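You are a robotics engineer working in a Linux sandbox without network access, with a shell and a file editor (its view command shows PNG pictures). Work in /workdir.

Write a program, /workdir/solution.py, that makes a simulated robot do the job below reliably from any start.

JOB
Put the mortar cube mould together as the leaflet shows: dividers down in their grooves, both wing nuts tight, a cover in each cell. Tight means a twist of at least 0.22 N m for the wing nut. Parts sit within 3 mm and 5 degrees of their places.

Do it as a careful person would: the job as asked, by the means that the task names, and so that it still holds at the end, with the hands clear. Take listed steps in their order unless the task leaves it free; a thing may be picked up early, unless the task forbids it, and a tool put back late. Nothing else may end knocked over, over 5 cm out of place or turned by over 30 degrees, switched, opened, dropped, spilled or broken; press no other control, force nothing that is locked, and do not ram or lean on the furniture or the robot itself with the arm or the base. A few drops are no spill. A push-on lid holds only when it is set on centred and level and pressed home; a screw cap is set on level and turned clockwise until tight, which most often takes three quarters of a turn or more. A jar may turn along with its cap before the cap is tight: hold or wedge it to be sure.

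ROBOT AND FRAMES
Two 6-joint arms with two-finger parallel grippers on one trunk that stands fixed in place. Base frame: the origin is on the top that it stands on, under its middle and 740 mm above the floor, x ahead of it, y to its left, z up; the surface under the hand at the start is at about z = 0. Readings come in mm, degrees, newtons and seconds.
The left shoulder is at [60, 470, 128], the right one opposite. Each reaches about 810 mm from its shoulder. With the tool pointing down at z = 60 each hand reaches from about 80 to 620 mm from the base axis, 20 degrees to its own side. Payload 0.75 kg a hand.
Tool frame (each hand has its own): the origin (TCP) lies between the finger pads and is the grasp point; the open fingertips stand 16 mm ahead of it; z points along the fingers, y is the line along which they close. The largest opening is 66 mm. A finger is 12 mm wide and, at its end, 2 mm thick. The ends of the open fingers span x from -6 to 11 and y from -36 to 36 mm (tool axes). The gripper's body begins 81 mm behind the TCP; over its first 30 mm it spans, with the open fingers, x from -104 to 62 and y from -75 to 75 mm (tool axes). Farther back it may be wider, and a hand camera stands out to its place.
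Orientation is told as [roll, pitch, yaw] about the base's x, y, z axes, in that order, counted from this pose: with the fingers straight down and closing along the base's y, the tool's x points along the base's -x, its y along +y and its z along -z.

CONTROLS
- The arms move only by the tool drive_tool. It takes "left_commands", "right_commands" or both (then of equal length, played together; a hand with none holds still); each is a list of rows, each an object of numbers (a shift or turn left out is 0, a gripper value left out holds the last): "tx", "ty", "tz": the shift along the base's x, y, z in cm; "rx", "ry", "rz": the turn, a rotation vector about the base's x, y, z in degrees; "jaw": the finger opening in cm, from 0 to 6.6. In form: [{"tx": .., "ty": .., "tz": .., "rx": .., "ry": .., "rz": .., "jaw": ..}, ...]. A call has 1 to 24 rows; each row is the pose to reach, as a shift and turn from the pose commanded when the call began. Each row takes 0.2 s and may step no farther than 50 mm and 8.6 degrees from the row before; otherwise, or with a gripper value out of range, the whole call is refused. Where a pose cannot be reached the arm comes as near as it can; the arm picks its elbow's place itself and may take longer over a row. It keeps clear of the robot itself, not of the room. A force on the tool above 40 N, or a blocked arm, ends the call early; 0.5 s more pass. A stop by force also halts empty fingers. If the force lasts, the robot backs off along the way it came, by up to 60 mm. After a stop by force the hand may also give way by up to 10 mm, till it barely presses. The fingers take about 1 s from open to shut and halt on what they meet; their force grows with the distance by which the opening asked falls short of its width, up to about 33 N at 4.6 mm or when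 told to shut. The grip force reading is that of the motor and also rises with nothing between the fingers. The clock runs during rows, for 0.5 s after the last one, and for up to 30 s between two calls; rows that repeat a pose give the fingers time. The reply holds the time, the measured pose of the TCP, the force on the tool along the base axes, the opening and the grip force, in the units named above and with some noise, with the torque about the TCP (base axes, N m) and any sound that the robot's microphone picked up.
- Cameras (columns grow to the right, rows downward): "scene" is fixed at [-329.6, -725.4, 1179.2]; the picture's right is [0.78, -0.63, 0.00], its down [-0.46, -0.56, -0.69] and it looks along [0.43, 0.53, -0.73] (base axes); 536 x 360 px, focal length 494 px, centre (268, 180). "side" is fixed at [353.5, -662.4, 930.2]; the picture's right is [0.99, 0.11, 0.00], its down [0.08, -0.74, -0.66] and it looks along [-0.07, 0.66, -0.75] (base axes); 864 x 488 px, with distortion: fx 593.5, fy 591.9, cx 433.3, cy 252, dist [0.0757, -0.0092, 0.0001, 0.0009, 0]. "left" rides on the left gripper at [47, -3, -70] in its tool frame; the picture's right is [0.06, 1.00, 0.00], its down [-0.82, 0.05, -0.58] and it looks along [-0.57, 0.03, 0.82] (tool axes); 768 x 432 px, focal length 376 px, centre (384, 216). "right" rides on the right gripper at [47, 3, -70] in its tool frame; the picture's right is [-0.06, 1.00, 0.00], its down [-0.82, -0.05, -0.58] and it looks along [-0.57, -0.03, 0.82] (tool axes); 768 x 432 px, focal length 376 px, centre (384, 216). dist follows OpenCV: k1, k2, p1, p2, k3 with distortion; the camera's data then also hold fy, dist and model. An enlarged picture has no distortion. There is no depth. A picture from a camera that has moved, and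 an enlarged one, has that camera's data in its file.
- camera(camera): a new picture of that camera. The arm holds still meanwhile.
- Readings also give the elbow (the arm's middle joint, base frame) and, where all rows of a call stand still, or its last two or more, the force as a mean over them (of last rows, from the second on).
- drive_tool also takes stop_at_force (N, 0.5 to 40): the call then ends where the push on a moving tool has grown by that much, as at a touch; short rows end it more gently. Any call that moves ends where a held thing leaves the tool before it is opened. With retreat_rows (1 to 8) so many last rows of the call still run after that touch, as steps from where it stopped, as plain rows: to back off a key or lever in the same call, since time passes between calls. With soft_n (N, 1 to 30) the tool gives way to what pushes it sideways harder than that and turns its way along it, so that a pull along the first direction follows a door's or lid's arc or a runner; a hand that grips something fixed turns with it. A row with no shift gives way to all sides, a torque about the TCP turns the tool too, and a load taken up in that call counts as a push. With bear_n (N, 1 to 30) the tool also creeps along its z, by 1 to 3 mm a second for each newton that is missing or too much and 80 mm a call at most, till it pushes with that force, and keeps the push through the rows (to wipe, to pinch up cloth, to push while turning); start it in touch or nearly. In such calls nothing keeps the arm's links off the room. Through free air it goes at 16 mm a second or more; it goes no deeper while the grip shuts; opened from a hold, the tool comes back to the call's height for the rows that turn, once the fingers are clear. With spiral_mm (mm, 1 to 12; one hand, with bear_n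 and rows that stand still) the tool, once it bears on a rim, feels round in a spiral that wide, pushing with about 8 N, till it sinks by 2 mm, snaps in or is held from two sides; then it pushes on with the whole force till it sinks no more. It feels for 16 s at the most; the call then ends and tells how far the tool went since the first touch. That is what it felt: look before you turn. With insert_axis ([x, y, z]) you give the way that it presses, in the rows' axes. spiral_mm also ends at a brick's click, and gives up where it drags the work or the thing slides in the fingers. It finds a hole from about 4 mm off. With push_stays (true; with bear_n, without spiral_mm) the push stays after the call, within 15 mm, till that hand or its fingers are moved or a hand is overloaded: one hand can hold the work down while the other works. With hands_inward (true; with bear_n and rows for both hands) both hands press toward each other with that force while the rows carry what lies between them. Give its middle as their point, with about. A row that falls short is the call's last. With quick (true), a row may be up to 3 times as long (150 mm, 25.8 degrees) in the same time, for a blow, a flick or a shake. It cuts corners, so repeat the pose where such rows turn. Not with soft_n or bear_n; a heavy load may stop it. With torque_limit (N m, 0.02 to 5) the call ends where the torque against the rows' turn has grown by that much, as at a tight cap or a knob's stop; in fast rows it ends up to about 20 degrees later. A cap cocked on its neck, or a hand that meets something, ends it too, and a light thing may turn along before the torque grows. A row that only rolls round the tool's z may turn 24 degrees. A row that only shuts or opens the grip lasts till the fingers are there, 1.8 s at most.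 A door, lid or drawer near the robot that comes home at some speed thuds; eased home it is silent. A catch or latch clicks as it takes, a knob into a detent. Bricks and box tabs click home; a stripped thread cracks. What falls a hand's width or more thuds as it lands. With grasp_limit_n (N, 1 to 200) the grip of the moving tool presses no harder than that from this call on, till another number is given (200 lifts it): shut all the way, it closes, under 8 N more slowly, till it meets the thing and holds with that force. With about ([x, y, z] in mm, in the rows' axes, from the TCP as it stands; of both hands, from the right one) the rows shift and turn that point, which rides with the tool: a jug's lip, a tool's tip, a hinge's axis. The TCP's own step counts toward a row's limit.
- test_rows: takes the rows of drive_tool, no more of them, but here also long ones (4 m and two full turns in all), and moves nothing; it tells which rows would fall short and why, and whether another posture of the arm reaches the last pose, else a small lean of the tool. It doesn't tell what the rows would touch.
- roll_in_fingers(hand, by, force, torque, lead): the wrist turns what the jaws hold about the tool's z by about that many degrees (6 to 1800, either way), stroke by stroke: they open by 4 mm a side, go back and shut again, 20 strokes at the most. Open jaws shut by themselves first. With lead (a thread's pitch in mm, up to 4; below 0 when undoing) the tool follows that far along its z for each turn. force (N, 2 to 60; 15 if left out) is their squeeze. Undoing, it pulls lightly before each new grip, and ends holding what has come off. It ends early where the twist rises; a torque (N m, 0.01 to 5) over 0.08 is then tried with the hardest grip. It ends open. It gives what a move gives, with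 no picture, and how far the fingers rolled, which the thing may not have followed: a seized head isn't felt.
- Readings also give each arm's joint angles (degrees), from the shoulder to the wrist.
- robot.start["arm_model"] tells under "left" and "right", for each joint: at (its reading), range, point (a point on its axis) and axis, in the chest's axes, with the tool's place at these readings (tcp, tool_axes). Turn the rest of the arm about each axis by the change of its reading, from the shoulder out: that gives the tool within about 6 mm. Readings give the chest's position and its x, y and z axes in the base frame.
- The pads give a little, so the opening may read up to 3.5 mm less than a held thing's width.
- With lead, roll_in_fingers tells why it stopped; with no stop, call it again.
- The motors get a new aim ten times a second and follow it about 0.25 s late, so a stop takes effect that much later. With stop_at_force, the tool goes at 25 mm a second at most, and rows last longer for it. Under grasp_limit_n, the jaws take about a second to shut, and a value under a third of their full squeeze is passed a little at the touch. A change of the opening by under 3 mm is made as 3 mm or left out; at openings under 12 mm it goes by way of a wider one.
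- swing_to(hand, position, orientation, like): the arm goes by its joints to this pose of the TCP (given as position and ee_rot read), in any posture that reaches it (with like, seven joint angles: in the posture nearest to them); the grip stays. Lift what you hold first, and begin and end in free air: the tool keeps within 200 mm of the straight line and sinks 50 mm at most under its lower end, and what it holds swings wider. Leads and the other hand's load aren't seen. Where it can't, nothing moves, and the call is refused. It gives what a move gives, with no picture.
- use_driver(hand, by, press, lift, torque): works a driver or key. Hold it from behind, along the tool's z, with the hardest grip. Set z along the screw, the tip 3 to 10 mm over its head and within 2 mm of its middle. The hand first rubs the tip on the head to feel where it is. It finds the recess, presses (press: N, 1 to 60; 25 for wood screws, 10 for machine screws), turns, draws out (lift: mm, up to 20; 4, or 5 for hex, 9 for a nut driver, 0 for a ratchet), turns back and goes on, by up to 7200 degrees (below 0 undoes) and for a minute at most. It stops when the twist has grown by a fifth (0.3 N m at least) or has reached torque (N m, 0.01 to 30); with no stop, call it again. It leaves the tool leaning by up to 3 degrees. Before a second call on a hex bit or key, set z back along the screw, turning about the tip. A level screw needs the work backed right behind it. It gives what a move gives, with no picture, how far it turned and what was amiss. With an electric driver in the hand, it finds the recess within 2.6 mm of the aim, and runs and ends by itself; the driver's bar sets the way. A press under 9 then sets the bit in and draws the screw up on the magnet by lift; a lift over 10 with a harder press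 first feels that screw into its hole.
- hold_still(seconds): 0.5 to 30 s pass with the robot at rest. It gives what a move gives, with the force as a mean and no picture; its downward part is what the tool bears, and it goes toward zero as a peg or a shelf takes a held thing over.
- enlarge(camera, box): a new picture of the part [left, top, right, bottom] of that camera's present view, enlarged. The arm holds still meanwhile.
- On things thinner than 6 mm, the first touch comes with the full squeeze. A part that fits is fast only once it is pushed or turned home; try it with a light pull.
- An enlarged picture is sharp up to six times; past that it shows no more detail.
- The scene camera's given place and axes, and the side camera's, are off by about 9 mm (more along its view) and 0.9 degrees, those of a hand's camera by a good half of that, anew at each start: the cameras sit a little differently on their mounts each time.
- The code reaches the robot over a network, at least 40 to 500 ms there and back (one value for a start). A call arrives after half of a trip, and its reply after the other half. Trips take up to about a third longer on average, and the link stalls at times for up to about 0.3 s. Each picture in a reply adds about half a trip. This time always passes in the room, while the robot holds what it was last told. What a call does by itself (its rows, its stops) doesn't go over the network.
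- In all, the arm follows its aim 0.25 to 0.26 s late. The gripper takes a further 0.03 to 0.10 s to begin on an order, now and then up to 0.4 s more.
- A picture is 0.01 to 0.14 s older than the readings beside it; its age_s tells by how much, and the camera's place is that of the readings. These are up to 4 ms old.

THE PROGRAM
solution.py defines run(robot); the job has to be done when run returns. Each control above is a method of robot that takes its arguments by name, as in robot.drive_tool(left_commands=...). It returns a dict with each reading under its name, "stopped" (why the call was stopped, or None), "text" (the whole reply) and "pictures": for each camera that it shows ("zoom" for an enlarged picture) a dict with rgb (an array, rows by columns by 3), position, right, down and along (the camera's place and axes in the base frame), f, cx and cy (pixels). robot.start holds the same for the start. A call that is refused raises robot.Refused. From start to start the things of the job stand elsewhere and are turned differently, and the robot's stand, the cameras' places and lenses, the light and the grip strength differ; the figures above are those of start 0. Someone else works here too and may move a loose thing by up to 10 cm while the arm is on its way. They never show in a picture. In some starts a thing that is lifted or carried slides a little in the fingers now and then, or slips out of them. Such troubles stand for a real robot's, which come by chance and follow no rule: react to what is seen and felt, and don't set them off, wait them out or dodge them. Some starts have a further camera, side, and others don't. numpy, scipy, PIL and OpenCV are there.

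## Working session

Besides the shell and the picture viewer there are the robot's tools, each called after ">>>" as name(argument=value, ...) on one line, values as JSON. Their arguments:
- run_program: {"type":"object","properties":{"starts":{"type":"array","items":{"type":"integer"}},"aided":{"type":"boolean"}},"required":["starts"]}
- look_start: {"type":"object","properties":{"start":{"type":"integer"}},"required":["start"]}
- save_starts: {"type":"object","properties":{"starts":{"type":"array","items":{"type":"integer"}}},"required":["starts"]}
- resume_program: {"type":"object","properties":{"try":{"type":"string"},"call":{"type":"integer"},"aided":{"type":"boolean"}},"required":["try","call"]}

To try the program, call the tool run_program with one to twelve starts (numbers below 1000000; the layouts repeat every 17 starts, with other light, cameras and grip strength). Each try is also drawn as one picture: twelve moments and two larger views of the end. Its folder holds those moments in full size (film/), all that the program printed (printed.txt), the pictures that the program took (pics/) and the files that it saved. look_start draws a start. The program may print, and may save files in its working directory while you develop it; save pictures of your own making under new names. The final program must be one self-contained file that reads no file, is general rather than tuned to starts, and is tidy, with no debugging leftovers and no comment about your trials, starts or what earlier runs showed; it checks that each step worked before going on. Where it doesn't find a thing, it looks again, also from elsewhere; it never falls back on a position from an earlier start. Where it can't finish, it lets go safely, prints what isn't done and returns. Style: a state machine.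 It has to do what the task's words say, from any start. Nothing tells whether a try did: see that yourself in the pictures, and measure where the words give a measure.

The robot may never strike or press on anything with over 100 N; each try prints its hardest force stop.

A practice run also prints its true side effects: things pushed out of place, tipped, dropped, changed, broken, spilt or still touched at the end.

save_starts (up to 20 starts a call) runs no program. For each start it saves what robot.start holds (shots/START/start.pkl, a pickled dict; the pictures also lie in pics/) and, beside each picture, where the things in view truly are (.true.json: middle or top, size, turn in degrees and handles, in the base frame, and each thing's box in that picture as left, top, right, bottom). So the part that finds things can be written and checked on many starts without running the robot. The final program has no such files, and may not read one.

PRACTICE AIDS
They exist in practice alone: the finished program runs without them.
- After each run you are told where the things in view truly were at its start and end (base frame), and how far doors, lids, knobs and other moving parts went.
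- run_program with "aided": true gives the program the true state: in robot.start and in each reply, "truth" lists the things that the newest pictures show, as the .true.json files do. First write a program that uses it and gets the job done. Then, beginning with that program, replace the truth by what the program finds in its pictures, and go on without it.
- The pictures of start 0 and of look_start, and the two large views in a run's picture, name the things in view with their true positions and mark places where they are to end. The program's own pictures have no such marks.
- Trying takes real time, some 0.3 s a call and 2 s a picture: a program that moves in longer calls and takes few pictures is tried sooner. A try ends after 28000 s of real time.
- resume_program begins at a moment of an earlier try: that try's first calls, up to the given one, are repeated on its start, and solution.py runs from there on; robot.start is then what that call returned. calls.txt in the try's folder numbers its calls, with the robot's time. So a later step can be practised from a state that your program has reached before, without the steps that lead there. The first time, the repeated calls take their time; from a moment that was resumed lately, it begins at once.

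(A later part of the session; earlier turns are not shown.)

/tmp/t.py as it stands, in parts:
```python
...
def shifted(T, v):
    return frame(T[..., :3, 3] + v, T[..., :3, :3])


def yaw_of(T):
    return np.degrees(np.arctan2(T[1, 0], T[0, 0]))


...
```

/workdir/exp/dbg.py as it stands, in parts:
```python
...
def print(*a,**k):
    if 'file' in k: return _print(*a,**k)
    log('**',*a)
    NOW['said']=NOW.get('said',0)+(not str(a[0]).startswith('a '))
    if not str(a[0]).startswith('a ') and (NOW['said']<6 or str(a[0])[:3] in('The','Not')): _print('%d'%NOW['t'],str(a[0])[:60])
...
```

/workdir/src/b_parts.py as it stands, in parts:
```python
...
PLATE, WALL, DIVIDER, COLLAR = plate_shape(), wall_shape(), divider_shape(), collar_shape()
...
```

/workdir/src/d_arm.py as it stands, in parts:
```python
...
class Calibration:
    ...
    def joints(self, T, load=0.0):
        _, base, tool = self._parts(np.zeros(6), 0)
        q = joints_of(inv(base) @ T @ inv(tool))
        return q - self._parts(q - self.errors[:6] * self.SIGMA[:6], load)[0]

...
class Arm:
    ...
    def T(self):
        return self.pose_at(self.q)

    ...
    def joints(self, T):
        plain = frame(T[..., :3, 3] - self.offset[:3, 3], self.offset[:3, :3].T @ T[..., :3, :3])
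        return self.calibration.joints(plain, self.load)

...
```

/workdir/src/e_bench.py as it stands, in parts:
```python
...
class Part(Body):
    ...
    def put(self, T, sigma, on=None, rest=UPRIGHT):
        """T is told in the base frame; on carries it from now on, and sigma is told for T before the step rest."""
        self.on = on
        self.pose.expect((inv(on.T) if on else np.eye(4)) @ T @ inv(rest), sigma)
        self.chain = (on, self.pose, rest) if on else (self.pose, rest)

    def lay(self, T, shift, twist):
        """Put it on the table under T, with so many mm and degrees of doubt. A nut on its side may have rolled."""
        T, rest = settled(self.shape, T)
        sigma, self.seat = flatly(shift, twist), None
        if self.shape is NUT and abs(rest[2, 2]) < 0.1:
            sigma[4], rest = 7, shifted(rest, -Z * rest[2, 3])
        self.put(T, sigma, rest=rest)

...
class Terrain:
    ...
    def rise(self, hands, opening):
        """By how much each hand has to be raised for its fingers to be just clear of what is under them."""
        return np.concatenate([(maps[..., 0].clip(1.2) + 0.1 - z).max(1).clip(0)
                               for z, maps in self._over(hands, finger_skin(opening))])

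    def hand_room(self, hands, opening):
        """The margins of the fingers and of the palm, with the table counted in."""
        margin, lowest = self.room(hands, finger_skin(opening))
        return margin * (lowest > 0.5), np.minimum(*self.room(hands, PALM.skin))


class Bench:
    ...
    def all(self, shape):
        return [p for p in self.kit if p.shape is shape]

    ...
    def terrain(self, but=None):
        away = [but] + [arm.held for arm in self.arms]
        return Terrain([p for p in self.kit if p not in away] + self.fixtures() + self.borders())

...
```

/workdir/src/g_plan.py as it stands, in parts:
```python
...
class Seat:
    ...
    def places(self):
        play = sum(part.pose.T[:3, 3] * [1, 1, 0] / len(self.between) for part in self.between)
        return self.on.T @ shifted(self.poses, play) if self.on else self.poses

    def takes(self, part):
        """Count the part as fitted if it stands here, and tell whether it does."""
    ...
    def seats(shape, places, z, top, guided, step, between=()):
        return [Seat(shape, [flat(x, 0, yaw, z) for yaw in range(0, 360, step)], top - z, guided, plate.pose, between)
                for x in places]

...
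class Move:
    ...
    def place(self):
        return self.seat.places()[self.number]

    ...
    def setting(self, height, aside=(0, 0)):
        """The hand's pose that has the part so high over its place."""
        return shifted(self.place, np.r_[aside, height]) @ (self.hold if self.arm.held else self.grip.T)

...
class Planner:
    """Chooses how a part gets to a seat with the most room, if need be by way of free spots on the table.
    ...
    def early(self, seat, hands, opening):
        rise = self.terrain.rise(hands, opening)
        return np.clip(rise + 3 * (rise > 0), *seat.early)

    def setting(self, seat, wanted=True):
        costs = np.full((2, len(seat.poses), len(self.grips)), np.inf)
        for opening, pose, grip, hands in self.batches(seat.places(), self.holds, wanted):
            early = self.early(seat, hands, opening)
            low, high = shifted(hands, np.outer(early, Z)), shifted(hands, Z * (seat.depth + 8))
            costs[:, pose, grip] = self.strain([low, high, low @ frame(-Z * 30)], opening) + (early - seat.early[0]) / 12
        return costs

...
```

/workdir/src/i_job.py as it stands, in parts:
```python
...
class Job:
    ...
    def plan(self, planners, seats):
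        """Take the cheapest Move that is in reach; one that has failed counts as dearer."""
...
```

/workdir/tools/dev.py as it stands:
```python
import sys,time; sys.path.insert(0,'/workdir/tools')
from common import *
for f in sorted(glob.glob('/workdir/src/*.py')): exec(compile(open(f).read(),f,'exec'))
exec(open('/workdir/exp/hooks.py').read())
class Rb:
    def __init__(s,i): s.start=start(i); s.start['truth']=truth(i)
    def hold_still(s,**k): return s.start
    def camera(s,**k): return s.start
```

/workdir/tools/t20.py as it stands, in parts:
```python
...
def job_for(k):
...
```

```bash
cd /workdir; cat src/d_arm.py; cat exp/dbg.py exp/hooks.py
```

```text
# ---------------------------------------------------------------- the arms

UPPER_ARM, FOREARM, HAND = np.array([59.57, 0, 300.04]), 300.0, 199.75
FULL_OPENING = 66.0


class Trouble(Exception):
    """A step did not work out."""


def links(q):
    """From the shoulder: the tool's frame, and a point on each joint's axis with that axis."""
    q = np.moveaxis(q, -1, 0)
    upper = spin(Z, q[0]) @ spin(Y, q[1])
    lower = upper @ spin(Y, q[2])
    rolled = lower @ spin(Z, q[3])
    R = rolled @ spin(Y, q[4]) @ spin(Z, q[5])
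    elbow = upper @ UPPER_ARM
    wrist = elbow + FOREARM * lower[..., 2]
    axes = [Z + 0 * elbow, upper[..., 1], upper[..., 1], lower[..., 2], rolled[..., 1], R[..., 2]]
    return (frame(wrist + HAND * R[..., 2], R),
            np.stack([0 * elbow, 0 * elbow, elbow, wrist, wrist, wrist], -2), np.stack(axes, -2))


def joints_of(T):
    """The joint angles, elbow up, that bring the tool nearest to T, from the shoulder."""
    x, y, z = np.moveaxis(T[..., :3, 3] - HAND * T[..., :3, 2], -1, 0)
    upper = norm(UPPER_ARM)
    cos = np.clip((x * x + y * y + z * z - upper ** 2 - FOREARM ** 2) / (2 * upper * FOREARM), -1, 1)
    bend, crank = np.arccos(cos), np.arctan2(UPPER_ARM[0], UPPER_ARM[2])
    lean = np.arctan2(np.hypot(x, y), z) - np.arctan2(FOREARM * np.sin(bend), upper + FOREARM * cos)
    waist, shoulder, elbow = np.degrees([np.arctan2(y, x), lean - crank, bend + crank])
    M = spin(Y, -shoulder - elbow) @ spin(Z, -waist) @ T[..., :3, :3]
    wrist = np.degrees([np.arctan2(M[..., 1, 2], M[..., 0, 2]), np.arccos(np.clip(M[..., 2, 2], -1, 1)),
                        np.arctan2(M[..., 2, 1], -M[..., 2, 0])])
    return np.stack([waist, shoulder, elbow, *wrist], -1)


def torques(q, load=0.0):
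    """What the arm's weight and a load at the tool put on each joint, in N m."""
    T, points, axes = links(q)
    elbow, wrist = points[..., 2, :], points[..., 3, :]
    total = np.zeros(np.shape(q))
    for weight, middle, count in ((7.8, 0.65 * elbow, 2), (7.4, 0.45 * elbow + 0.55 * wrist, 3),
                                  (7.8, T[..., :3, :] @ [-12, 0, -115, 1], 6), (load, T[..., :3, 3], 6)):
        lever = middle[..., None, :] - points
        total[..., :count] += weight * (lever[..., 0] * axes[..., 1] - lever[..., 1] * axes[..., 0])[..., :count] / 1000
    return total


class Calibration:
    """Where a hand truly is for given joint readings, learnt from its camera's pictures.

    Its numbers: the joints' offsets, their give under weight, the shoulder's pose, the tool's pose.
    """

    SIGMA = np.r_[[3] * 6, 0, [0.2] * 5, 16, 16, 7, [0.4] * 3, [1.5] * 3, [0.4] * 3]
    FLOOR = np.diag(np.repeat([0.4, 0.1], 3) ** 2)

    def __init__(self, shoulder):
        self.shoulder, self.sightings = shoulder, []
        self.errors, self.spread = np.zeros(24), np.eye(24)

    @property
    def ready(self):
        return len(self.sightings) >= 4

    @property
    def shift(self):
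        """How far the robot stands from where the frame of the pictures has it."""
        return (self.errors * self.SIGMA)[12:15] * [1, 1, 0]

    def _parts(self, q, load):
        offsets, give, base, tool = np.split(self.errors * self.SIGMA, 4)
        return offsets + give * torques(q, load), nudge(frame(self.shoulder), base), nudge(np.eye(4), tool)

    def pose(self, q, load=0.0):
        bend, base, tool = self._parts(q, load)
        return base @ links(q + bend)[0] @ tool

    def joints(self, T, load=0.0):
        _, base, tool = self._parts(np.zeros(6), 0)
        q = joints_of(inv(base) @ T @ inv(tool))
        return q - self._parts(q - self.errors[:6] * self.SIGMA[:6], load)[0]

    def slopes(self, q):
        T, points, axes = links(q + self._parts(q, 0)[0])
        p, R = T[:3, 3], T[:3, :3]

        def turning(points, axes):
            return np.c_[np.radians(np.cross(axes, p - points)) @ R, axes @ R].T

        joints = turning(points, axes)
        shifts = np.r_[R.T, np.zeros((3, 3))]
        return np.c_[joints, joints * torques(q), shifts, turning(0, np.eye(3)), np.eye(6)] * self.SIGMA

    def doubt(self, q):
        J = self.slopes(q)
        return np.sqrt(np.diag(J @ self.spread @ J.T + self.FLOOR))

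    def learn(self, q, hand):
        self.sightings.append((q, hand.T, np.linalg.inv(hand.spread + self.FLOOR)))
        for _ in range(3 if len(self.sightings) < 8 else 1):
            H, pull = np.eye(24), -self.errors
            for q, T, weight in self.sightings:
                J, miss = self.slopes(q), step_between(self.pose(q), T)
                if len(self.sightings) > 5:
                    weight = weight / (1 + miss @ weight @ miss / 30)
                H, pull = H + J.T @ weight @ J, pull + J.T @ weight @ miss
            self.spread = np.linalg.inv(H)
            self.errors = self.errors + self.spread @ pull


class Arm:
    """One arm. Its joints stick till their aim is a band ahead, so every move aims that much beyond."""

    LOW, HIGH = np.array([-75.5, -30, 34, -160, 15, -168]), np.array([63, 67, 160, 160, 122, 168])
    STIFFNESS = np.array([4.0, 2.1, 3.0, 0.7, 1.4, 0.4])
    JOINT_STEP = np.array([4.0, 4.0, 4.5, 7.0, 6.0, 7.5])

    def __init__(self, robot, name):
        self.robot, self.name, self.side = robot, name, 1 if name == "left" else -1
        self.shoulder = np.array([60.0, 470.0 * self.side, 128.0])
        self.calibration = Calibration(self.shoulder)
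        self.low, self.high = self.LOW.copy(), self.HIGH.copy()
        self.low[0], self.high[0] = sorted([self.side * self.LOW[0], self.side * self.HIGH[0]])
        self.parked = np.array([-5.0, -10, 90, 0, 100, 0] if name == "left" else [-45.0, 20, 75, 0, 85, 0])
        self.offset, self.hand = np.eye(4), Pose(np.eye(4), (1, 1))
        self.held, self.jaw = None, FULL_OPENING
        self.wait()
        self.aim = self.q - self.sag(self.q)
        camera = camera_frame(robot.camera(camera=name)["pictures"][name])
        self.mount = Pose(inv(shifted(links(self.q)[0], self.shoulder)) @ camera, (3.5, 3.5, 5, 0.35, 0.35, 0.35))

    def find_camera(self):
        """Learn how the hand's camera sits from the fingers in its pictures."""
        views = []
        for jaw in (36, 10, FULL_OPENING):
            self.grip(jaw)
            views.append(View(self.robot.camera(camera=self.name)["pictures"][self.name], self.mount))
            views[-1].bodies = gripper(np.eye(4), self.gap)[:2]
        if Fit(views, [self.mount], rounds=4).support()[0] < 0.6:
            self.mount.T = self.mount.prior
            raise Trouble("the %s camera does not show the fingers" % self.name)

    def read(self, reply):
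        R = Rotation.from_euler("xyz", reply[self.name + "_ee_rot"], degrees=True).as_matrix() @ DOWN
        self.q = joints_of(frame(reply[self.name + "_position"] - self.shoulder, R))
        self.gap, self.stopped = reply[self.name + "_finger_gap"], reply["stopped"]
        self.force, self.torque = np.array(reply[self.name + "_force"]), np.array(reply[self.name + "_torque"])
        self.hand.T = self.T

    @property
    def load(self):
        return self.held.shape.weight if self.held else 0.0

    @property
    def twist(self):
        """The torque against a roll that turns clockwise as the hand sees it, in N m."""
        return -self.torque @ self.T[:3, 2]

    def pose_at(self, q):
        T = self.calibration.pose(q, self.load)
        return frame(T[..., :3, 3] + self.offset[:3, 3], self.offset[:3, :3] @ T[..., :3, :3])

    @property
    def T(self):
        return self.pose_at(self.q)

    def limbs(self):
        ends = links(self.q)[1][1:4] + self.shoulder
        across = spin(Z, self.q[0]) @ Y
        return [Body(LIMB, frame(a, np.c_[np.cross(across, unit(b - a)), across, unit(b - a)]))
                for a, b in zip(ends, ends[1:])]

    def seen_at(self, T):
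        """Take T as the hand's true pose, here and nearby."""
        model = self.calibration.pose(self.q, self.load)
        self.offset, self.hand.T = frame(T[:3, 3] - model[:3, 3], T[:3, :3] @ model[:3, :3].T), T

    def joints(self, T):
        plain = frame(T[..., :3, 3] - self.offset[:3, 3], self.offset[:3, :3].T @ T[..., :3, :3])
        return self.calibration.joints(plain, self.load)

    def farthest_back(self, q):
        """The least shoulder angle at which the upper arm stays off a wall beside the robot."""
        return -np.degrees(np.arcsin(0.25 / np.sin(np.radians(-self.side * q[..., 0])).clip(0.25, 1)))

    def room(self, q):
        """How many degrees the joint nearest to its limit has left."""
        return np.minimum(np.minimum(q - self.low, self.high - q).min(-1), q[..., 1] - self.farthest_back(q))

    def strain(self, q):
        """How awkward a posture is. Near full stretch the joints' friction reads as a large force."""
        room = self.room(q)
        cost = (25 / (q[..., 2] - 22).clip(1)) ** 4 + 3 / (room.clip(0) + 3) + (8 / q[..., 4].clip(1)) ** 2
        return np.where(room < 0, np.inf, cost)

    def band(self, q):
        return np.array([0.12, 0.35 + 0.1 * abs(torques(q, self.load)[1]), 0.42, 0.18, 0.23, 0.17])

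    def sag(self, q):
        weight = torques(q)
        return (torques(q, self.load) - weight) / self.STIFFNESS + weight * [0, 0.2, 0.1, 0, 0, 0]

    def rows(self, aims, **more):
        """The rows of one call that lead through these joint aims."""
        start, turned, rows = links(self.aim)[0], np.zeros(3), []
        for T in links(np.array(aims))[0]:
            short = turn_of(T[:3, :3] @ start[:3, :3].T)
            turned = min(short, short - 360 * unit(short), key=lambda vector: norm(vector - turned))
            values = np.r_[(T[:3, 3] - start[:3, 3]) / 10, turned]
            rows.append(dict(zip(("tx", "ty", "tz", "rx", "ry", "rz"), map(float, values)), **more))
        return {self.name + "_commands": rows}

    def send(self, aims, jaw=None, expect_stop=False, **options):
        """Play joint aims, one for each row or more where a step is too long. False after an expected stop."""
        steps, last = [], self.aim
        for aim in aims:
            step = step_between(links(last)[0], links(aim)[0])
            count = int(max(norm(step[:3]) / 47, norm(step[3:]) / 8.2)) + 1
            steps += list(np.linspace(last, aim, count + 1)[1:])
            last = aim
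        self.jaw = self.jaw if jaw is None else jaw
        for first in range(0, len(steps), 24):
            call = steps[first:first + 24]
            self.read(self.robot.drive_tool(**self.rows(call, jaw=self.jaw / 10), **options))
            self.aim = self.q - self.sag(self.q) if self.stopped else call[-1]
            if self.stopped and not expect_stop:
                raise Trouble("the %s hand was stopped: %s" % (self.name, self.stopped))
            if self.stopped:
                return False
        return True

    def reaches(self, hands):
        """Whether the robot itself finds these poses, in turn, in reach and clear of its body."""
        goals = self.joints(np.array(hands))
        above = goals[0] + [0, -15, 0, 0, 15, 0]
        lead = np.linspace(self.aim, above.clip(self.low, self.high), 15)[1:]
        verdict = self.robot.test_rows(**self.rows([*lead, *goals])).get(self.name + " hand would fall short", "")
        return all(int(row) <= len(lead) for row in re.findall(r"\d+", verdict.split("(")[0]))

    def follow(self, path, jaw=None, relax=True, free=True, **options):
        """Move through joint angles, one set for each row.

        With relax the joints end unstrained. A free move is one that touches nothing:
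        what it falls short by is then put down to the model and not to a push.
        """
        path = np.array([self.q, *path])
        moving = np.ptp(path, axis=0) > 0.04
        ways = np.sign(np.diff(path, axis=0)) * moving
        ways = np.vstack([ways[:1], ways])
        aims = [q - self.sag(q) + way * self.band(q) for q, way in zip(path, ways)]
        aims += [aims[-1], path[-1] - self.sag(path[-1])] if relax else []
        before = self.q
        if self.send(aims, jaw, **options) and free:
            band, neutral = self.band(self.q), self.q - self.sag(self.q)
            slid = (ways[-1] * (self.q - before) > 0.3) | (np.ptp(path, axis=0) > 3)
            self.aim = neutral + np.where(slid, 0 if relax else ways[-1] * band,
                                          np.clip(self.aim - neutral, -band, band))

    def duration(self, path):
        """The rows that each leg of a path needs. Near full stretch a brisk move reads as a large force."""
        steps = np.abs(np.diff(path, axis=0)) / self.JOINT_STEP
        steps[:, 1:3] /= ((np.minimum(path[1:], path[:-1])[:, 2:3] - 38) / 45).clip(0.2, 1)
        return steps.max(1)

    @staticmethod
    def eased(count):
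        """Shares of a way for about so many rows at full speed, with a gentle start and end."""
        steps = np.ones(int(np.ceil(count)))
        steps = np.r_[0.5, steps, 0.55, 0.2] if count > 1.5 else steps if count > 0 else np.ones(1)
        return np.cumsum(steps) / steps.sum()

    def line(self, T, speed=100.0):
        """Joint angles along the straight way to T, at a speed in mm a second."""
        start = self.T
        step = step_between(start, T)
        count = max(norm(step[:3]) / (0.2 * speed), self.duration(np.array([self.q, self.joints(T)]))[0])
        return [self.joints(nudge(start, share * step)) for share in self.eased(count)]

    def slide(self, T, speed=100.0, **how):
        self.follow(self.line(T, speed), **how)

    def miss(self, T):
        """How far the hand is from T: the shift along the base's axes and the turn in degrees."""
        now = self.T
        return T[:3, 3] - now[:3, 3], norm(turn_of(T[:3, :3] @ now[:3, :3].T))

    def settle(self, T, within=1.0, tries=4):
        for _ in range(tries):
            shift, twist = self.miss(T)
            if norm(shift) < within and twist < 0.4 + 0.3 * within:
                break
            self.slide(T, 40)

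    def relax(self):
        """Stop pushing."""
        self.send([self.q - self.sag(self.q)])

    def grip(self, jaw):
        """Open or shut the fingers where the hand is."""
        self.send([self.aim], jaw)

    def grips(self, width):
        """Whether the shut fingers have something of about this width between them."""
        return max(width - 5, 1.5) < self.gap < width + 4

    def wait(self, seconds=0.5):
        self.read(self.robot.hold_still(seconds=seconds))


def finger_skin(gap):
    return np.vstack([shape.skin + Y * side * gap / 2 for side, shape in FINGERS.items()])


def gripper(hand, gap):
    return [Body(shape, hand, frame(Y * side * gap / 2)) for side, shape in FINGERS.items()] + [Body(PALM, hand)]
import sys, traceback, os
LOGF=open('log.txt','w',buffering=1); NOW=dict(t=0,n=0,truth=None,fit=None,state='x')
def log(*a): print('%4d %6.1f'%(NOW['n'],NOW['t']),*a,file=LOGF)
_print=print
def print(*a,**k):
    if 'file' in k: return _print(*a,**k)
    log('**',*a)
    NOW['said']=NOW.get('said',0)+(not str(a[0]).startswith('a '))
    if not str(a[0]).startswith('a ') and (NOW['said']<6 or str(a[0])[:3] in('The','Not')): _print('%d'%NOW['t'],str(a[0])[:60])
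def v(x,n=1): return '['+' '.join('%.*f'%(n,a) for a in np.ravel(x))+']'
class Spy:
    def __init__(s,r): s.r=r; s.Refused=r.Refused; s.start=r.start
    def __getattr__(s,name):
        def f(**k):
            NOW['n']+=1
            r=getattr(s.r,name)(**k); NOW['t']=r.get('time_s',NOW['t'])
            if r.get('truth'): NOW['truth']=r['truth']
            if r['stopped']: log('STOP',name,r['stopped'])
            if name=='test_rows' and 'short' in r['text']: log('   test',r['text'][:200])
            extra=[l for l in r['text'].split('\n') if not re.match(r'(left_|right_|chest|time_s|left joints|right joints)',l)]
            extra=[l for l in extra if not l.startswith('stop')]
            if name in('drive_tool','hold_still') and extra: log('   text',extra)
            return r
        return f
_fit=Fit.__init__
def fit_init(self,*a,**k):
    _fit(self,*a,**k); NOW['fit']=self; NOW['fits']=NOW.get('fits',0)+1
Fit.__init__=fit_init
def true_of(part):
    c=carry(part.T,part.shape.middle); L=[t for t in NOW['truth'] or () if KIND.get(t['name']) is part.shape]
    if not L: return ''
    t=min(L,key=lambda t:norm(c-t['centre'])); return 'truth %s yaw %s tilt %s (me %s %.0f)'%(t['centre'],t.get('yaw'),t.get('tilt'),v(c,0),yaw_of(part.T))
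_look=Bench.look
def look(self,arm,part=None,doubt=None,scene=False):
    h=arm.T; was=part.pose.T if part else None; NOW['fits']=0; lost={p:p.lost for p in self.kit}; t0=time.process_time()
    os.makedirs('looks',exist_ok=True); NOW['small']=True; dump((self,arm,part,doubt,scene,NOW['state']),None,'looks/%04d.pkl'%NOW['n']); NOW['small']=False; n0=NOW['n']
    view=_look(self,arm,part,doubt,scene); f=NOW['fit']; fits=NOW['fits']; pickle.dump(NOW['truth'],open('looks/%04d.tru'%n0,'wb'))
    views=[view]+[x for x in {id(e.view):e.view for e in f.edges}.values() if x is not view]; f=Fit(views,[],1); NOW['fits']=fits
    snap(NOW['state'],f,views)
    s='  look#%d x%d %s hand %s sup %s %.1fs'%(COUNT[0],NOW['fits'],arm.name[0],v(step_between(h,arm.T)),v(f.support(),2),time.process_time()-t0)
    if part: s+=' | %s %s sup %s gap %.1f %s'%(part.shape.name,v(step_between(was,part.pose.T)),v([*f.support([part]),f.weakest([part])],2),arm.gap,true_of(part))
    log(s)
    for p in self.kit:
        if p.lost!=lost[p]: log('   LOST' if p.lost else '   BACK',p.shape.name,v(p.T[:3,3],0),v(f.support(self.group(p)),2))
    return view
Bench.look=look
_disc=Bench.discover
def discover(self,view,far=False,**k):
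    m=self.missing(); t0=time.process_time(); _disc(self,view,far,**k)
    if m:
        log('  discover %.1fs'%(time.process_time()-t0),[(p.shape.name,v(p.T[:3,3],0)) for p in m if not p.lost],'missing',[p.shape.name for p in self.missing()],v(self.leaflet.T[:2,3],0) if far and self.leaflet else '')
        if far: view.bodies=[p for p in self.kit if not p.lost]; snap('far',Fit([view],[],1),[view])
Bench.discover=discover
_al=Bench.align_scene
def align(self,views,free):
    T=self.overhead.T; _al(self,views,free); log('  scene',v(step_between(T,self.overhead.T),2),v(NOW['fit'].support(),2))
Bench.align_scene=align
_plan=Job.plan
def plan(self,*a):
    t0=time.process_time(); _plan(self,*a); m=self.move
    log('  plan %s %s at %s -> %s %s tilt %.0f/%.0f q3 %.0f/%.0f cost %.1f early %d %.1fs'%(m.part.shape.name,m.arm.name,v(m.part.T[:3,3],0),'seat' if m.seat.on else 'SPOT',v(m.place[:3,3],0),angle(m.taking()[:3,2],-Z),angle(m.setting(0)[:3,2],-Z),m.arm.joints(m.taking())[2],m.arm.joints(m.setting(0))[2],m.cost,m.early,time.process_time()-t0))
Job.plan=plan
_lower=Job.lower
def lower(self,aside):
    log('  entry',v(step_between(self.move.place,self.move.part.T))); r=_lower(self,aside); log('  lower',r,v(step_between(self.move.place,self.move.part.T)),'F',v(self.move.arm.force)); return r
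Job.lower=lower
_slide=Arm.slide
def slide(self,T,*a,**k):
    q0,g=self.q,self.joints(T); _slide(self,T,*a,**k)
    if NOW['state']=='insert': log('     slide',v(-self.miss(T)[0]),'dq',v(g-q0,2),'err',v(self.q-g,2),'F',v(self.force,0),'' if k.get('free',True) else 'push')
Arm.slide=slide
_takes=Seat.takes
def takes(self,part):
    T=part.T; r=_takes(self,part); log('  takes',r,min((step_between(P,T) for P in self.places()),key=lambda o:abs(o[5])).round(1)); return r
Seat.takes=takes
_roll=Wrench.roll
def roll(self,end):
    q=self.arm.q[5]; r=_roll(self,end); log('  roll %s tilt %.0f %.0f->%.0f of %.0f twist %.2f turned %.0f'%(self.arm.name[0],angle(self.axis,-Z),q,self.arm.q[5],end,self.arm.twist,self.turned),r); return r
Wrench.roll=roll
GLOBALS={id(x):k for k,x in list(globals().items()) if isinstance(x,Shape) or k=='UPRIGHT'}
class Pk(pickle.Pickler):
    def persistent_id(s,o):
        if isinstance(o,Spy): return 'robot'
        if NOW.get('small') and isinstance(o,np.ndarray) and o.size>100000: return ('img',o.shape)
        return GLOBALS.get(id(o))
class Up(pickle.Unpickler):
    def persistent_load(s,k): return NOW['robot'] if k=='robot' else globals()[k]
    def find_class(s,m,n): return globals()[n] if n in globals() and 'numpy' not in m else super().find_class(m,n)
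import types
def dump(job,name,path=None):
    mod=sys.modules.setdefault(Job.__module__,types.ModuleType(Job.__module__))
    for k,x in list(globals().items()):
        if isinstance(x,type) and x.__module__==Job.__module__ and getattr(mod,k,None) is not x: setattr(mod,k,x)
    Pk(open(path or 'job_%04d_%s.pkl'%(NOW['n'],name),'wb')).dump(job)
def wrap_state(name):
    old=getattr(Job,name)
    def f(self):
        NOW['state']=name
        if name in('choose','carry','insert') and not(name=='choose' and self.open_seats and self.open_seats[0].shape is COVER and not self.tight and NOW['n']%4):
            try: dump(self,name)
            except Exception as e: log('dump failed',repr(e))
        if name!='choose': log(name.upper())
        if UNTIL and UNTIL(self): return State.DONE
        return old(self)
    setattr(Job,name,f)
UNTIL=RESUME=None
for s_ in State:
    if s_ is not State.DONE: wrap_state(s_.name.lower())
_follow=Arm.follow
def follow(self,path,*a,**k):
    q=self.q
    try: _follow(self,path,*a,**k)
    except Trouble:
        log('   from',v(q),'to',v(path[-1]),'rows',len(path),'row4',v(path[min(3,len(path)-1)]),'now',v(self.q),'F',v(self.force)); raise
Arm.follow=follow
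def run(robot):
    NOW['robot']=robot=Spy(robot)
    try:
        if not RESUME: return Job(robot).run()
        job=Up(open(RESUME,'rb')).load(); name=RESUME[:-4].split('_')[-1]; NOW['n']=int(RESUME.split('_')[-2])
        job.survey=lambda: (job.__dict__.pop('survey'),State[name.upper()])[1]
        job.run()
    except Exception: log(traceback.format_exc()); raise
_route=Bench.route
def route(self,arm,goal,jaw=None):
    q=arm.q
    try: _route(self,arm,goal,jaw)
    finally:
        if np.abs(arm.q-goal).max()>2.5: log('   route from',v(q),'goal',v(goal),'now',v(arm.q),'F',v(arm.force))
Bench.route=route
import pickle, time
np.set_printoptions(precision=2,suppress=True,linewidth=200)
KIND={'mould plate':PLATE,'mould wall':WALL,'divider':DIVIDER,'filling collar':COLLAR,'spacer':SPACER,'wing nut':NUT,'cell cover':COVER,'slotted block':RACK}
def draw(fit,view,k=1):
    im=(255*(view.rgb/255.)**0.75).astype(np.uint8); im=cv2.resize(im,None,fx=k,fy=k,interpolation=cv2.INTER_CUBIC)
    for e in fit.edges:
        if e.view is view:
            p=view.project(carry(e.body.T,e.local))[0]
            for (u,v),m in zip(p,e.matches()): cv2.circle(im,(int((u+.5)*k*16-8),int((v+.5)*k*16-8)),14,(0,255,0) if m>.4 else (255,0,0),-1,cv2.LINE_AA,4)
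    return im
def true_T(t):
    x,y,z=t['centre']
    if t['name']=='wing nut' and t['tilt']>45: return flat(x,y,t['yaw'],z)@frame(R=turn(X*90))@frame((0,0,-12))
    return flat(x,y,t['yaw'],t['foot_top_z'][0])
#HOOKS
COUNT=[0]; LOG=[]; CAMS={}
def snap(tag,fit,views=None):
    for v in views or {id(e.view):e.view for e in fit.edges}.values():
        COUNT[0]+=1; cv2.imwrite('%03d_%s.jpg'%(COUNT[0],tag),draw(fit,v)[...,::-1])
def raw(robot,cam,tag,box=None):
    r=robot.enlarge(camera=cam,box=[float(b) for b in box]) if box is not None else robot.camera(camera=cam)
    p=list(r['pictures'].values())[0]; COUNT[0]+=1; cv2.imwrite('%03d_%s.jpg'%(COUNT[0],tag),(255*(p['rgb'][...,::-1]/255.)**.75).astype(np.uint8)); return p
def peek(robot,P,tag,k=6,cam='side'):
    c=CAMS.get(cam) or CAMS.setdefault(cam,robot.camera(camera=cam)['pictures'][cam]); d=np.array(P)-c['position']; z=d@c['along']; h,w=c['rgb'].shape[:2]
    u=np.clip(c['cx']+c['f']*(d@c['right'])/z,w/k/2,w-w/k/2); v=np.clip(c['cy']+c['f']*(d@c['down'])/z,h/k/2,h-h/k/2)
    return raw(robot,cam,tag,[u-w/k/2,v-h/k/2,u+w/k/2,v+h/k/2])
def from_truth(b,robot):
    for t in robot.start['truth']:
        if t['name'] in KIND:
            s=KIND[t['name']]; b.parts.append(Part(s,true_T(t),flatly(.5,.5),np.eye(4)))
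    D=b.all(DIVIDER)
    if not b.all(RACK) and len(D)==4:
        c=np.mean([d.T[:3,3] for d in D],0); b.parts.append(Part(RACK,flat(c[0],c[1],yaw_of(D[0].T)),flatly(.5,.5)))
    b.fixtures+=[Body(LEAFLET,flat(540,100,0)),Body(block_shape((150,-1000,0),(560,-322,60)),np.eye(4)),Body(block_shape((-120,max(590,max(carry(p.T,p.shape.points)[:,1].max() for p in b.parts)+15),0),(900,900,900)),np.eye(4))]
def calibrate(b,arms=None):
    plate=b.all(PLATE)[0].T[:3,3]
    for arm in arms or b.arms:
        f=b.find_camera(arm); print(arm.name,'mount',step_between(arm.mount.prior,arm.mount.T),arm.mount.doubt,np.array(f.support()))
        side=np.array([330,380,0.]) if arm.side>0 else np.array([350,-200,0.])
        for point,roll,dist,tilt in ((side,0,330,0),((plate+side)/2,-50,330,0),(plate,0,300,0),(plate,70,280,20),(side,140,280,0),(plate,-70,260,20),(side,-130,260,0)):
            T=b.gaze(arm,point,roll,dist,tilt)
            if arm.room(arm.joints(T))<0: print('skip'); continue
            b.travel(arm,T); t=time.time(); before=arm.T; f=b.look(arm,rounds=4)
            print(arm.name,'miss',step_between(T,before),'fix',step_between(before,arm.T),np.array(f.support()),'%.1fs'%(time.time()-t))
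        b.park(arm)
SHAPES={s.name:s for s in KIND.values()}
def state(b):
    return dict(arms=[(a.calibration.errors,a.calibration.spread,a.calibration.sightings,a.mount.T,a.aim,a.jaw) for a in b.arms],over=b.overhead.T,
      parts=[(p.shape.name,p.T,p.rest,p.fitted) for p in b.parts])
def restore(b,s):
    for a,(e,sp,si,m,aim,jaw) in zip(b.arms,s['arms']):
        a.calibration.errors,a.calibration.spread,a.calibration.sightings=e,sp,si; a.mount.T=m; a.aim=aim; a.jaw=jaw; a.hand.T=a.T
    b.overhead.T=s['over']
    for n,T,rest,fitted in s['parts']:
        b.parts.append(Part(SHAPES[n],T,flatly(.5,.5),rest)); b.parts[-1].fitted=fitted
    pl=b.all(PLATE)[0]
    for p in b.parts:
        if p.fitted: p.put(p.T,(.3,.3),pl.pose)
def keep(view):
    LOG.append(dict(pic=dict(rgb=view.rgb,f=view.f,cx=view.centre[0]+.5,cy=view.centre[1]+.5),T=view.T,bodies=[(x.shape.name,x.T) for x in view.bodies],screens=[(x.shape.name,x.T) for x in view.screens]))
```

```bash
cd /workdir; sleep 120; cat view/t20a.txt view/t20b.txt; pgrep -f t20.py
```

```text
8542
8544
```

```bash
cd /workdir; while pgrep -f t20.py >/dev/null; do sleep 5; done; cat view/t20a.txt view/t20b.txt
```

```text
0 div l c3.1 t20/20 q137/117 E13 | div l c3.1 t20/20 q139/79 E13 | col r c3.3 t30/30 q122/57 E24 | win r c5.1 t30/60 q105/94 | win* r c14.4 t20/25 q82/108 E10 | win l c6.9 t42/50 q103/108 | Wl t0 q104 span300 | Wr t7 q59 span300
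1 wal l c9.1 t22/20 q42/57 L | div l c2.5 t0/0 q124/62 E14 | div l c3.0 t20/20 q137/89 E13 | col r c3.8 t40/40 q117/60 E24 | spa r c2.8 t10/10 q91/61 | spa* r c6.9 t10/10 q126/68 | win* l c9.6 t0/57 q114/136 | win* r c10.6 t20/37 q71/102 | Wr t14 q63 span300 | Wl t0 q103 span300
2 wal* r c8.1 t20/20 q55/105 | div l c3.0 t20/20 q139/104 E13 | div l c3.9 t20/20 q135/56 E13 | win l c4.4 t40/50 q134/102 | win l c5.8 t30/60 q102/75 | Wr t0 q75 span300 | Wl t0 q92 span300
3 div l c3.0 t20/20 q124/110 E13 | div l c4.6 t20/20 q109/62 E12 | spa l c3.5 t20/20 q60/101 | spa r c3.6 t20/20 q101/91 | win* r c13.0 t0/57 q50/131 | win* l c13.2 t10/18 q57/135 E9 | win l c6.9 t33/60 q131/116 | Wl t0 q101 span300 | Wr t0 q73 span300
4 wal r c3.3 t30/30 q65/53 | div l c3.0 t20/20 q129/84 E13 | col r c5.6 t30/30 q114/54 E24 | spa r c2.8 t10/10 q120/67 | win* r c8.6 t20/37 q66/90 | win* r c15.3 t10/5 q95/64 | win l c6.8 t42/50 q125/114 | Wl t0 q103 span300 | Wr t7 q58 span300
5 div l c3.6 t10/10 q128/72 E13 | col r c2.9 t30/30 q113/58 E24 | spa l c3.1 t20/20 q142/102 | win* r c13.1 t10/18 q87/86 E9 | win r c6.7 t42/50 q96/89 | win* r c16.1 t30/15 q67/121 | win l c7.7 t42/50 q84/111 | Wl t0 q105 span300 | Wr t7 q60 span300
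6 wal l c3.4 t30/30 q53/122 | div l c2.8 t20/20 q118/102 E13 | div l c3.0 t20/20 q124/84 E13 | col r c5.3 t30/30 q126/49 E24 | spa r c2.7 t10/10 q81/61 | spa l c3.1 t20/20 q94/106 | win r c4.2 t40/50 q112/80 | win* l c10.0 t0/57 q101/132 | Wl t0 q113 span300 | Wl t7 q61 span300
7 div l c3.5 t0/0 q134/97 E14 | div l c3.9 t10/10 q133/61 E13 | win r c5.0 t30/60 q105/90 | win* r c16.4 t10/18 q45/94 E9 | win l c7.2 t33/60 q70/117 | Wl t0 q98 span300 | Wr t7 q73 span300
8 div l c3.7 t10/10 q144/107 E13 | div l c3.7 t10/10 q145/125 E13 | col l c5.1 t40/40 q46/112 E24 | spa* r c7.3 t20/20 q70/64 | win l c4.3 t40/50 q116/107 | win* r c8.6 t10/47 q59/66 | Wl t0 q100 span300 | Wl t7 q122 span300
9 wal* r c7.3 t20/20 q59/87 | div l c3.1 t20/20 q128/103 E13 | div l c4.5 t30/30 q122/60 E16 | win r c5.3 t50/40 q141/89 | win* r c15.4 t20/25 q88/99 E10 | win l c6.8 t42/50 q112/110 | Wr t0 q71 span300 | Wl t0 q90 span300
10 wal* r c8.3 t20/20 q62/89 | wal l c2.5 t20/20 q52/103 | div l c3.5 t0/0 q133/106 E14 | div l c4.0 t10/10 q127/134 E13 | spa* r c8.2 t0/0 q112/82 | spa l c3.2 t20/20 q76/128 | win r c4.4 t40/50 q101/66 | win r c5.8 t30/60 q101/67 | Wl t0 q91 span300 | Wl t14 q120 span300
11 wal r c6.4 t31/30 q136/57 L | div l c3.6 t10/10 q141/104 E13 | div l c3.6 t10/10 q141/82 E13 | col r c2.9 t30/30 q118/58 E24 | spa r c3.2 t20/20 q94/81 | win* r c8.7 t10/47 q90/101 | win* l c10.5 t0/57 q117/128 | Wl t0 q110 span300 | Wl t7 q62 span300
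12 wal* r c7.0 t10/10 q67/91 | div l c4.2 t20/20 q140/82 E10 | div l c4.4 t30/30 q142/69 E16 | spa l c3.3 t20/20 q69/99 | win* r c9.1 t0/57 q67/111 | win* l c14.4 t0/57 q69/128 | Wl t0 q96 span300 | Wr t0 q66 span300
13 wal* r c7.8 t10/10 q52/66 | div l c3.3 t20/20 q104/77 E13 | div l c3.5 t20/20 q103/64 E13 | spa l c2.7 t10/10 q111/96 | win* l c9.0 t10/47 q116/87 | win r c14.8 t30/60 q61/49 N | Wl t0 q94 span300 | Wr t7 q74 span300
14 wal l c3.0 t30/30 q56/68 | div l c3.6 t0/0 q113/81 E14 | div* l c16.3 t0/0 q110/85 | div l c11.5 t60/60 q111/141 E24 | spa r c4.6 t30/30 q88/73 | win l c4.4 t40/50 q113/89 | win r c5.0 t30/60 q120/102 | Wl t27 q87 span246 | Wl t7 q73 span300
15 div l c3.5 t0/0 q125/94 E14 | div l c4.3 t30/30 q116/67 E16 | spa* r c7.0 t10/10 q68/93 | win* r c9.7 t0/57 q110/110 | win* r c13.7 t10/18 q122/104 E9 | win l c6.9 t42/50 q98/105 | Wl t0 q96 span300 | Wr t7 q72 span300
16 wal l c3.8 t30/30 q48/121 | div l c3.6 t0/0 q138/111 E14 | div l c3.8 t0/0 q133/77 E14 | col r c5.1 t30/30 q116/64 E24 | win* r c10.8 t10/47 q82/105 | win* r c14.6 t0/15 q55/111 E8 | win l c8.0 t42/50 q59/113 | Wl t0 q110 span300 | Wr t7 q67 span300
```

```bash
cd /workdir/tools; cat > t28.py <<'E'
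from t20 import *
j=job_for(14); b=j.bench
print('plate',b.plate.T[:3,3],yaw_of(b.plate.T),'leaflet',b.leaflet.T[:3,3])
while seats:=j.open_seats:
    parts=[p for p in b.all(seats[0].shape) if not (p.seat or p.lost)]
    if seats[0].shape is DIVIDER:
        pl=Planner(b,parts[0])
        for s in seats:
            c=pl.setting(s); print('seat',s.poses[0,:3,3],s.places()[0,:3,3].round(),'best set',c.min((1,2)),'tot',(c+pl.start).min((1,2)))
        if len(seats)==1:
            s=seats[0]
            for k,g in enumerate(pl.grips):
                for n in range(2):
                    h=s.places()[n]@g.T
                    if h[2,2]<-0.45 and g.cost==0:
                        e=pl.early(s,h[None],g.opening)[0]
                        print(k,n,'tilt',h[:3,2].round(2),'x',h[:3,0].round(2),'rise %.1f e %.1f'%(pl.terrain.rise(h[None],g.opening)[0],e),[pl.terrain.hand_room(H,g.opening) for H in (shifted(h,Z*e),shifted(h,Z*58))],b.arms[0].joints(h).round(),c[0,n,k])
            break
    j.plan([Planner(b,p) for p in parts],seats); m=j.move
    print(m.part.shape.name,m.cost,m.place[:3,3].round())
    if m.seat.on: m.part.put(m.place,(1,1),m.seat.on); m.seat.takes(m.part)
    else: m.part.lay(m.place,1,1)
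E
OMP_NUM_THREADS=1 python t28.py 2>&1 | sed 's/np.float64//g' | cut -c1-230
```

```text
plate [213.  44.   0.] 1.0 leaflet [535. 100.   0.]
wall 0.9710287848636827 [212.  76.  14.]
wall 3.010149890824332 [214.  12.  14.]
seat [-84.   0.  14.] [129.  43.  14.] best set [7.76  inf] tot [inf inf]
seat [-28.   0.  14.] [185.  44.  14.] best set [1.01 1.72] tot [1.61  inf]
seat [28.  0. 14.] [241.  44.  14.] best set [0.72 0.97] tot [1.27  inf]
seat [84.  0. 14.] [297.  45.  14.] best set [0.95 2.23] tot [3.6 inf]
divider 1.2712019221082396 [241.  44.  14.]
seat [-84.   0.  14.] [129.  43.  14.] best set [7.76  inf] tot [inf inf]
seat [-28.   0.  14.] [185.  44.  14.] best set [1.01 1.72] tot [1.62  inf]
seat [84.  0. 14.] [297.  45.  14.] best set [0.95 2.23] tot [3.6 inf]
divider 1.6179482842461206 [185.  44.  14.]
seat [-84.   0.  14.] [129.  43.  14.] best set [7.76  inf] tot [13.03   inf]
seat [84.  0. 14.] [297.  45.  14.] best set [0.95 2.23] tot [3.6 inf]
divider 3.6048887628530135 [297.  45.  14.]
seat [-84.   0.  14.] [129.  43.  14.] best set [7.76  inf] tot [inf inf]
0 0 tilt [ 0.02 -0.87 -0.5 ] x [-0.01  0.5  -0.87] rise 22.2 e 24.0 [((1.5), (24.0)), ((12.0), (24.0))] [ -75.   11.  141. -157.   32.  168.] 7.756132934817268
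0 1 tilt [-0.02  0.87 -0.5 ] x [ 0.01 -0.5  -0.87] rise 22.2 e 24.0 [((1.5), (4.5)), ((12.0), (12.0))] [ -83.   77.   11.   11.  151. -168.] inf
2 0 tilt [ 0.01 -0.77 -0.64] x [-0.01  0.64 -0.77] rise 18.0 e 21.0 [((4.5), (24.0)), ((12.0), (24.0))] [ -76.    7.  135. -141.   16.  150.] inf
2 1 tilt [-0.01  0.77 -0.64] x [ 0.01 -0.64 -0.77] rise 18.0 e 21.0 [((4.5), (4.5)), ((12.0), (24.0))] [ -83.   61.   37.    6.  132. -172.] inf
4 0 tilt [ 0.01 -0.64 -0.77] x [-0.01  0.77 -0.64] rise 13.2 e 16.2 [((1.5), (24.0)), ((12.0), (24.0))] [-77.   7. 129. -57.   9.  66.] inf
4 1 tilt [-0.01  0.64 -0.77] x [ 0.01 -0.77 -0.64] rise 13.2 e 16.2 [((1.5), (4.5)), ((12.0), (24.0))] [ -83.   51.   52.    5.  117. -173.] inf
6 0 tilt [ 0.01 -0.5  -0.87] x [-0.02  0.87 -0.5 ] rise 7.2 e 10.2 [((1.5), (24.0)), ((12.0), (24.0))] [-78.   9. 121. -15.  21.  23.] inf
6 1 tilt [-0.01  0.5  -0.87] x [ 0.02 -0.87 -0.5 ] rise 7.2 e 10.2 [((1.5), (12.0)), ((12.0), (24.0))] [ -82.   42.   65.    3.  103. -173.] inf
8 0 tilt [ 0.01 -0.34 -0.94] x [-0.02  0.94 -0.34] rise 7.9 e 10.9 [((1.5), (24.0)), ((12.0), (24.0))] [-79.  12. 113.  -6.  36.  14.] inf
8 1 tilt [-0.01  0.34 -0.94] x [ 0.02 -0.94 -0.34] rise 7.9 e 10.9 [((1.5), (24.0)), ((12.0), (24.0))] [ -82.   34.   76.    2.   90. -173.] inf
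10 0 tilt [ 0.   -0.17 -0.98] x [-0.02  0.98 -0.17] rise 11.3 e 14.3 [((1.5), (24.0)), ((12.0), (24.0))] [-80.  16. 104.  -2.  50.  10.] inf
10 1 tilt [-0.    0.17 -0.98] x [ 0.02 -0.98 -0.17] rise 11.3 e 14.3 [((1.5), (24.0)), ((12.0), (24.0))] [ -81.   27.   86.    1.   76. -173.] inf
12 0 tilt [ 0.  0. -1.] x [-0.02  1.    0.  ] rise 11.3 e 14.3 [((1.5), (24.0)), ((12.0), (24.0))] [-81.  22.  94.   0.  64.   8.] inf
12 1 tilt [ 0.  0. -1.] x [ 0.02 -1.    0.  ] rise 11.3 e 14.3 [((1.5), (24.0)), ((12.0), (24.0))] [ -81.   21.   96.    0.   63. -172.] inf
14 0 tilt [-0.    0.17 -0.98] x [-0.02  0.98  0.17] rise 10.3 e 13.3 [((1.5), (24.0)), ((12.0), (24.0))] [-82.  29.  84.   1.  77.   7.] inf
14 1 tilt [ 0.   -0.17 -0.98] x [ 0.02 -0.98  0.17] rise 10.3 e 13.3 [((1.5), (24.0)), ((12.0), (24.0))] [ -80.   15.  106.   -2.   49. -170.] inf
16 0 tilt [-0.01  0.34 -0.94] x [-0.02  0.94  0.34] rise 9.1 e 12.1 [((1.5), (24.0)), ((12.0), (24.0))] [-82.  36.  74.   2.  90.   7.] inf
16 1 tilt [ 0.01 -0.34 -0.94] x [ 0.02 -0.94  0.34] rise 9.1 e 12.1 [((1.5), (24.0)), ((12.0), (24.0))] [ -79.   11.  115.   -6.   35. -166.] inf
18 0 tilt [-0.01  0.5  -0.87] x [-0.02  0.87  0.5 ] rise 11.8 e 14.8 [((1.5), (12.0)), ((12.0), (24.0))] [-82.  44.  62.   3. 104.   6.] inf
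18 1 tilt [ 0.01 -0.5  -0.87] x [ 0.02 -0.87  0.5 ] rise 11.8 e 14.8 [((1.5), (24.0)), ((12.0), (24.0))] [ -78.    8.  123.  -16.   20. -156.] inf
20 0 tilt [-0.01  0.64 -0.77] x [-0.01  0.77  0.64] rise 17.8 e 20.8 [((1.5), (4.5)), ((12.0), (24.0))] [-83.  53.  49.   5. 118.   7.] inf
20 1 tilt [ 0.01 -0.64 -0.77] x [ 0.01 -0.77  0.64] rise 17.8 e 20.8 [((1.5), (24.0)), ((12.0), (24.0))] [ -77.    7.  130.  -66.    8. -105.] inf
22 0 tilt [-0.01  0.77 -0.64] x [-0.01  0.64  0.77] rise 22.1 e 24.0 [((1.5), (12.0)), ((12.0), (24.0))] [-83.  64.  33.   6. 133.   8.] inf
22 1 tilt [ 0.01 -0.77 -0.64] x [ 0.01 -0.64  0.77] rise 22.1 e 24.0 [((1.5), (24.0)), ((12.0), (24.0))] [ -76.    8.  137. -144.   17.  -26.] inf
24 0 tilt [-0.02  0.87 -0.5 ] x [-0.01  0.5   0.87] rise 26.4 e 24.0 [((0.0), (4.5)), ((12.0), (12.0))] [-83.  77.  11.  10. 151.  12.] inf
24 1 tilt [ 0.02 -0.87 -0.5 ] x [ 0.01 -0.5   0.87] rise 26.4 e 24.0 [((0.0), (1.5)), ((12.0), (24.0))] [ -75.   12.  142. -158.   34.  -11.] inf
26 0 tilt [ 0.02 -0.87 -0.5 ] x [ 0.01 -0.5   0.87] rise 26.4 e 24.0 [((0.0), (1.5)), ((12.0), (24.0))] [ -75.   12.  142. -158.   34.  -11.] inf
26 1 tilt [-0.02  0.87 -0.5 ] x [-0.01  0.5   0.87] rise 26.4 e 24.0 [((0.0), (4.5)), ((12.0), (12.0))] [-83.  77.  11.  10. 151.  12.] inf
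28 0 tilt [ 0.01 -0.77 -0.64] x [ 0.01 -0.64  0.77] rise 22.1 e 24.0 [((1.5), (24.0)), ((12.0), (24.0))] [ -76.    8.  137. -144.   17.  -26.] inf
28 1 tilt [-0.01  0.77 -0.64] x [-0.01  0.64  0.77] rise 22.1 e 24.0 [((1.5), (12.0)), ((12.0), (24.0))] [-83.  64.  33.   6. 133.   8.] inf
30 0 tilt [ 0.01 -0.64 -0.77] x [ 0.01 -0.77  0.64] rise 17.8 e 20.8 [((1.5), (24.0)), ((12.0), (24.0))] [ -77.    7.  130.  -66.    8. -105.] inf
30 1 tilt [-0.01  0.64 -0.77] x [-0.01  0.77  0.64] rise 17.8 e 20.8 [((1.5), (4.5)), ((12.0), (24.0))] [-83.  53.  49.   5. 118.   7.] inf
32 0 tilt [ 0.01 -0.5  -0.87] x [ 0.02 -0.87  0.5 ] rise 11.8 e 14.8 [((1.5), (24.0)), ((12.0), (24.0))] [ -78.    8.  123.  -16.   20. -156.] inf
32 1 tilt [-0.01  0.5  -0.87] x [-0.02  0.87  0.5 ] rise 11.8 e 14.8 [((1.5), (12.0)), ((12.0), (24.0))] [-82.  44.  62.   3. 104.   6.] inf
34 0 tilt [ 0.01 -0.34 -0.94] x [ 0.02 -0.94  0.34] rise 9.1 e 12.1 [((1.5), (24.0)), ((12.0), (24.0))] [ -79.   11.  115.   -6.   35. -166.] inf
34 1 tilt [-0.01  0.34 -0.94] x [-0.02  0.94  0.34] rise 9.1 e 12.1 [((1.5), (24.0)), ((12.0), (24.0))] [-82.  36.  74.   2.  90.   7.] inf
36 0 tilt [ 0.   -0.17 -0.98] x [ 0.02 -0.98  0.17] rise 10.3 e 13.3 [((1.5), (24.0)), ((12.0), (24.0))] [ -80.   15.  106.   -2.   49. -170.] inf
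36 1 tilt [-0.    0.17 -0.98] x [-0.02  0.98  0.17] rise 10.3 e 13.3 [((1.5), (24.0)), ((12.0), (24.0))] [-82.  29.  84.   1.  77.   7.] inf
38 0 tilt [ 0.  0. -1.] x [ 0.02 -1.    0.  ] rise 11.3 e 14.3 [((1.5), (24.0)), ((12.0), (24.0))] [ -81.   21.   96.    0.   63. -172.] inf
38 1 tilt [ 0.  0. -1.] x [-0.02  1.    0.  ] rise 11.3 e 14.3 [((1.5), (24.0)), ((12.0), (24.0))] [-81.  22.  94.   0.  64.   8.] inf
40 0 tilt [-0.    0.17 -0.98] x [ 0.02 -0.98 -0.17] rise 11.3 e 14.3 [((1.5), (24.0)), ((12.0), (24.0))] [ -81.   27.   86.    1.   76. -173.] inf
40 1 tilt [ 0.   -0.17 -0.98] x [-0.02  0.98 -0.17] rise 11.3 e 14.3 [((1.5), (24.0)), ((12.0), (24.0))] [-80.  16. 104.  -2.  50.  10.] inf
42 0 tilt [-0.01  0.34 -0.94] x [ 0.02 -0.94 -0.34] rise 7.9 e 10.9 [((1.5), (24.0)), ((12.0), (24.0))] [ -82.   34.   76.    2.   90. -173.] inf
42 1 tilt [ 0.01 -0.34 -0.94] x [-0.02  0.94 -0.34] rise 7.9 e 10.9 [((1.5), (24.0)), ((12.0), (24.0))] [-79.  12. 113.  -6.  36.  14.] inf
44 0 tilt [-0.01  0.5  -0.87] x [ 0.02 -0.87 -0.5 ] rise 7.2 e 10.2 [((1.5), (12.0)), ((12.0), (24.0))] [ -82.   42.   65.    3.  103. -173.] inf
44 1 tilt [ 0.01 -0.5  -0.87] x [-0.02  0.87 -0.5 ] rise 7.2 e 10.2 [((1.5), (24.0)), ((12.0), (24.0))] [-78.   9. 121. -15.  21.  23.] inf
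46 0 tilt [-0.01  0.64 -0.77] x [ 0.01 -0.77 -0.64] rise 13.2 e 16.2 [((1.5), (4.5)), ((12.0), (24.0))] [ -83.   51.   52.    5.  117. -173.] inf
46 1 tilt [ 0.01 -0.64 -0.77] x [-0.01  0.77 -0.64] rise 13.2 e 16.2 [((1.5), (24.0)), ((12.0), (24.0))] [-77.   7. 129. -57.   9.  66.] inf
48 0 tilt [-0.01  0.77 -0.64] x [ 0.01 -0.64 -0.77] rise 18.0 e 21.0 [((4.5), (4.5)), ((12.0), (24.0))] [ -83.   61.   37.    6.  132. -172.] inf
48 1 tilt [ 0.01 -0.77 -0.64] x [-0.01  0.64 -0.77] rise 18.0 e 21.0 [((4.5), (24.0)), ((12.0), (24.0))] [ -76.    7.  135. -141.   16.  150.] inf
50 0 tilt [-0.02  0.87 -0.5 ] x [ 0.01 -0.5  -0.87] rise 22.2 e 24.0 [((1.5), (4.5)), ((12.0), (12.0))] [ -83.   77.   11.   11.  151. -168.] inf
50 1 tilt [ 0.02 -0.87 -0.5 ] x [-0.01  0.5  -0.87] rise 22.2 e 24.0 [((1.5), (24.0)), ((12.0), (24.0))] [ -75.   11.  141. -157.   32.  168.] 7.756132934817264
```

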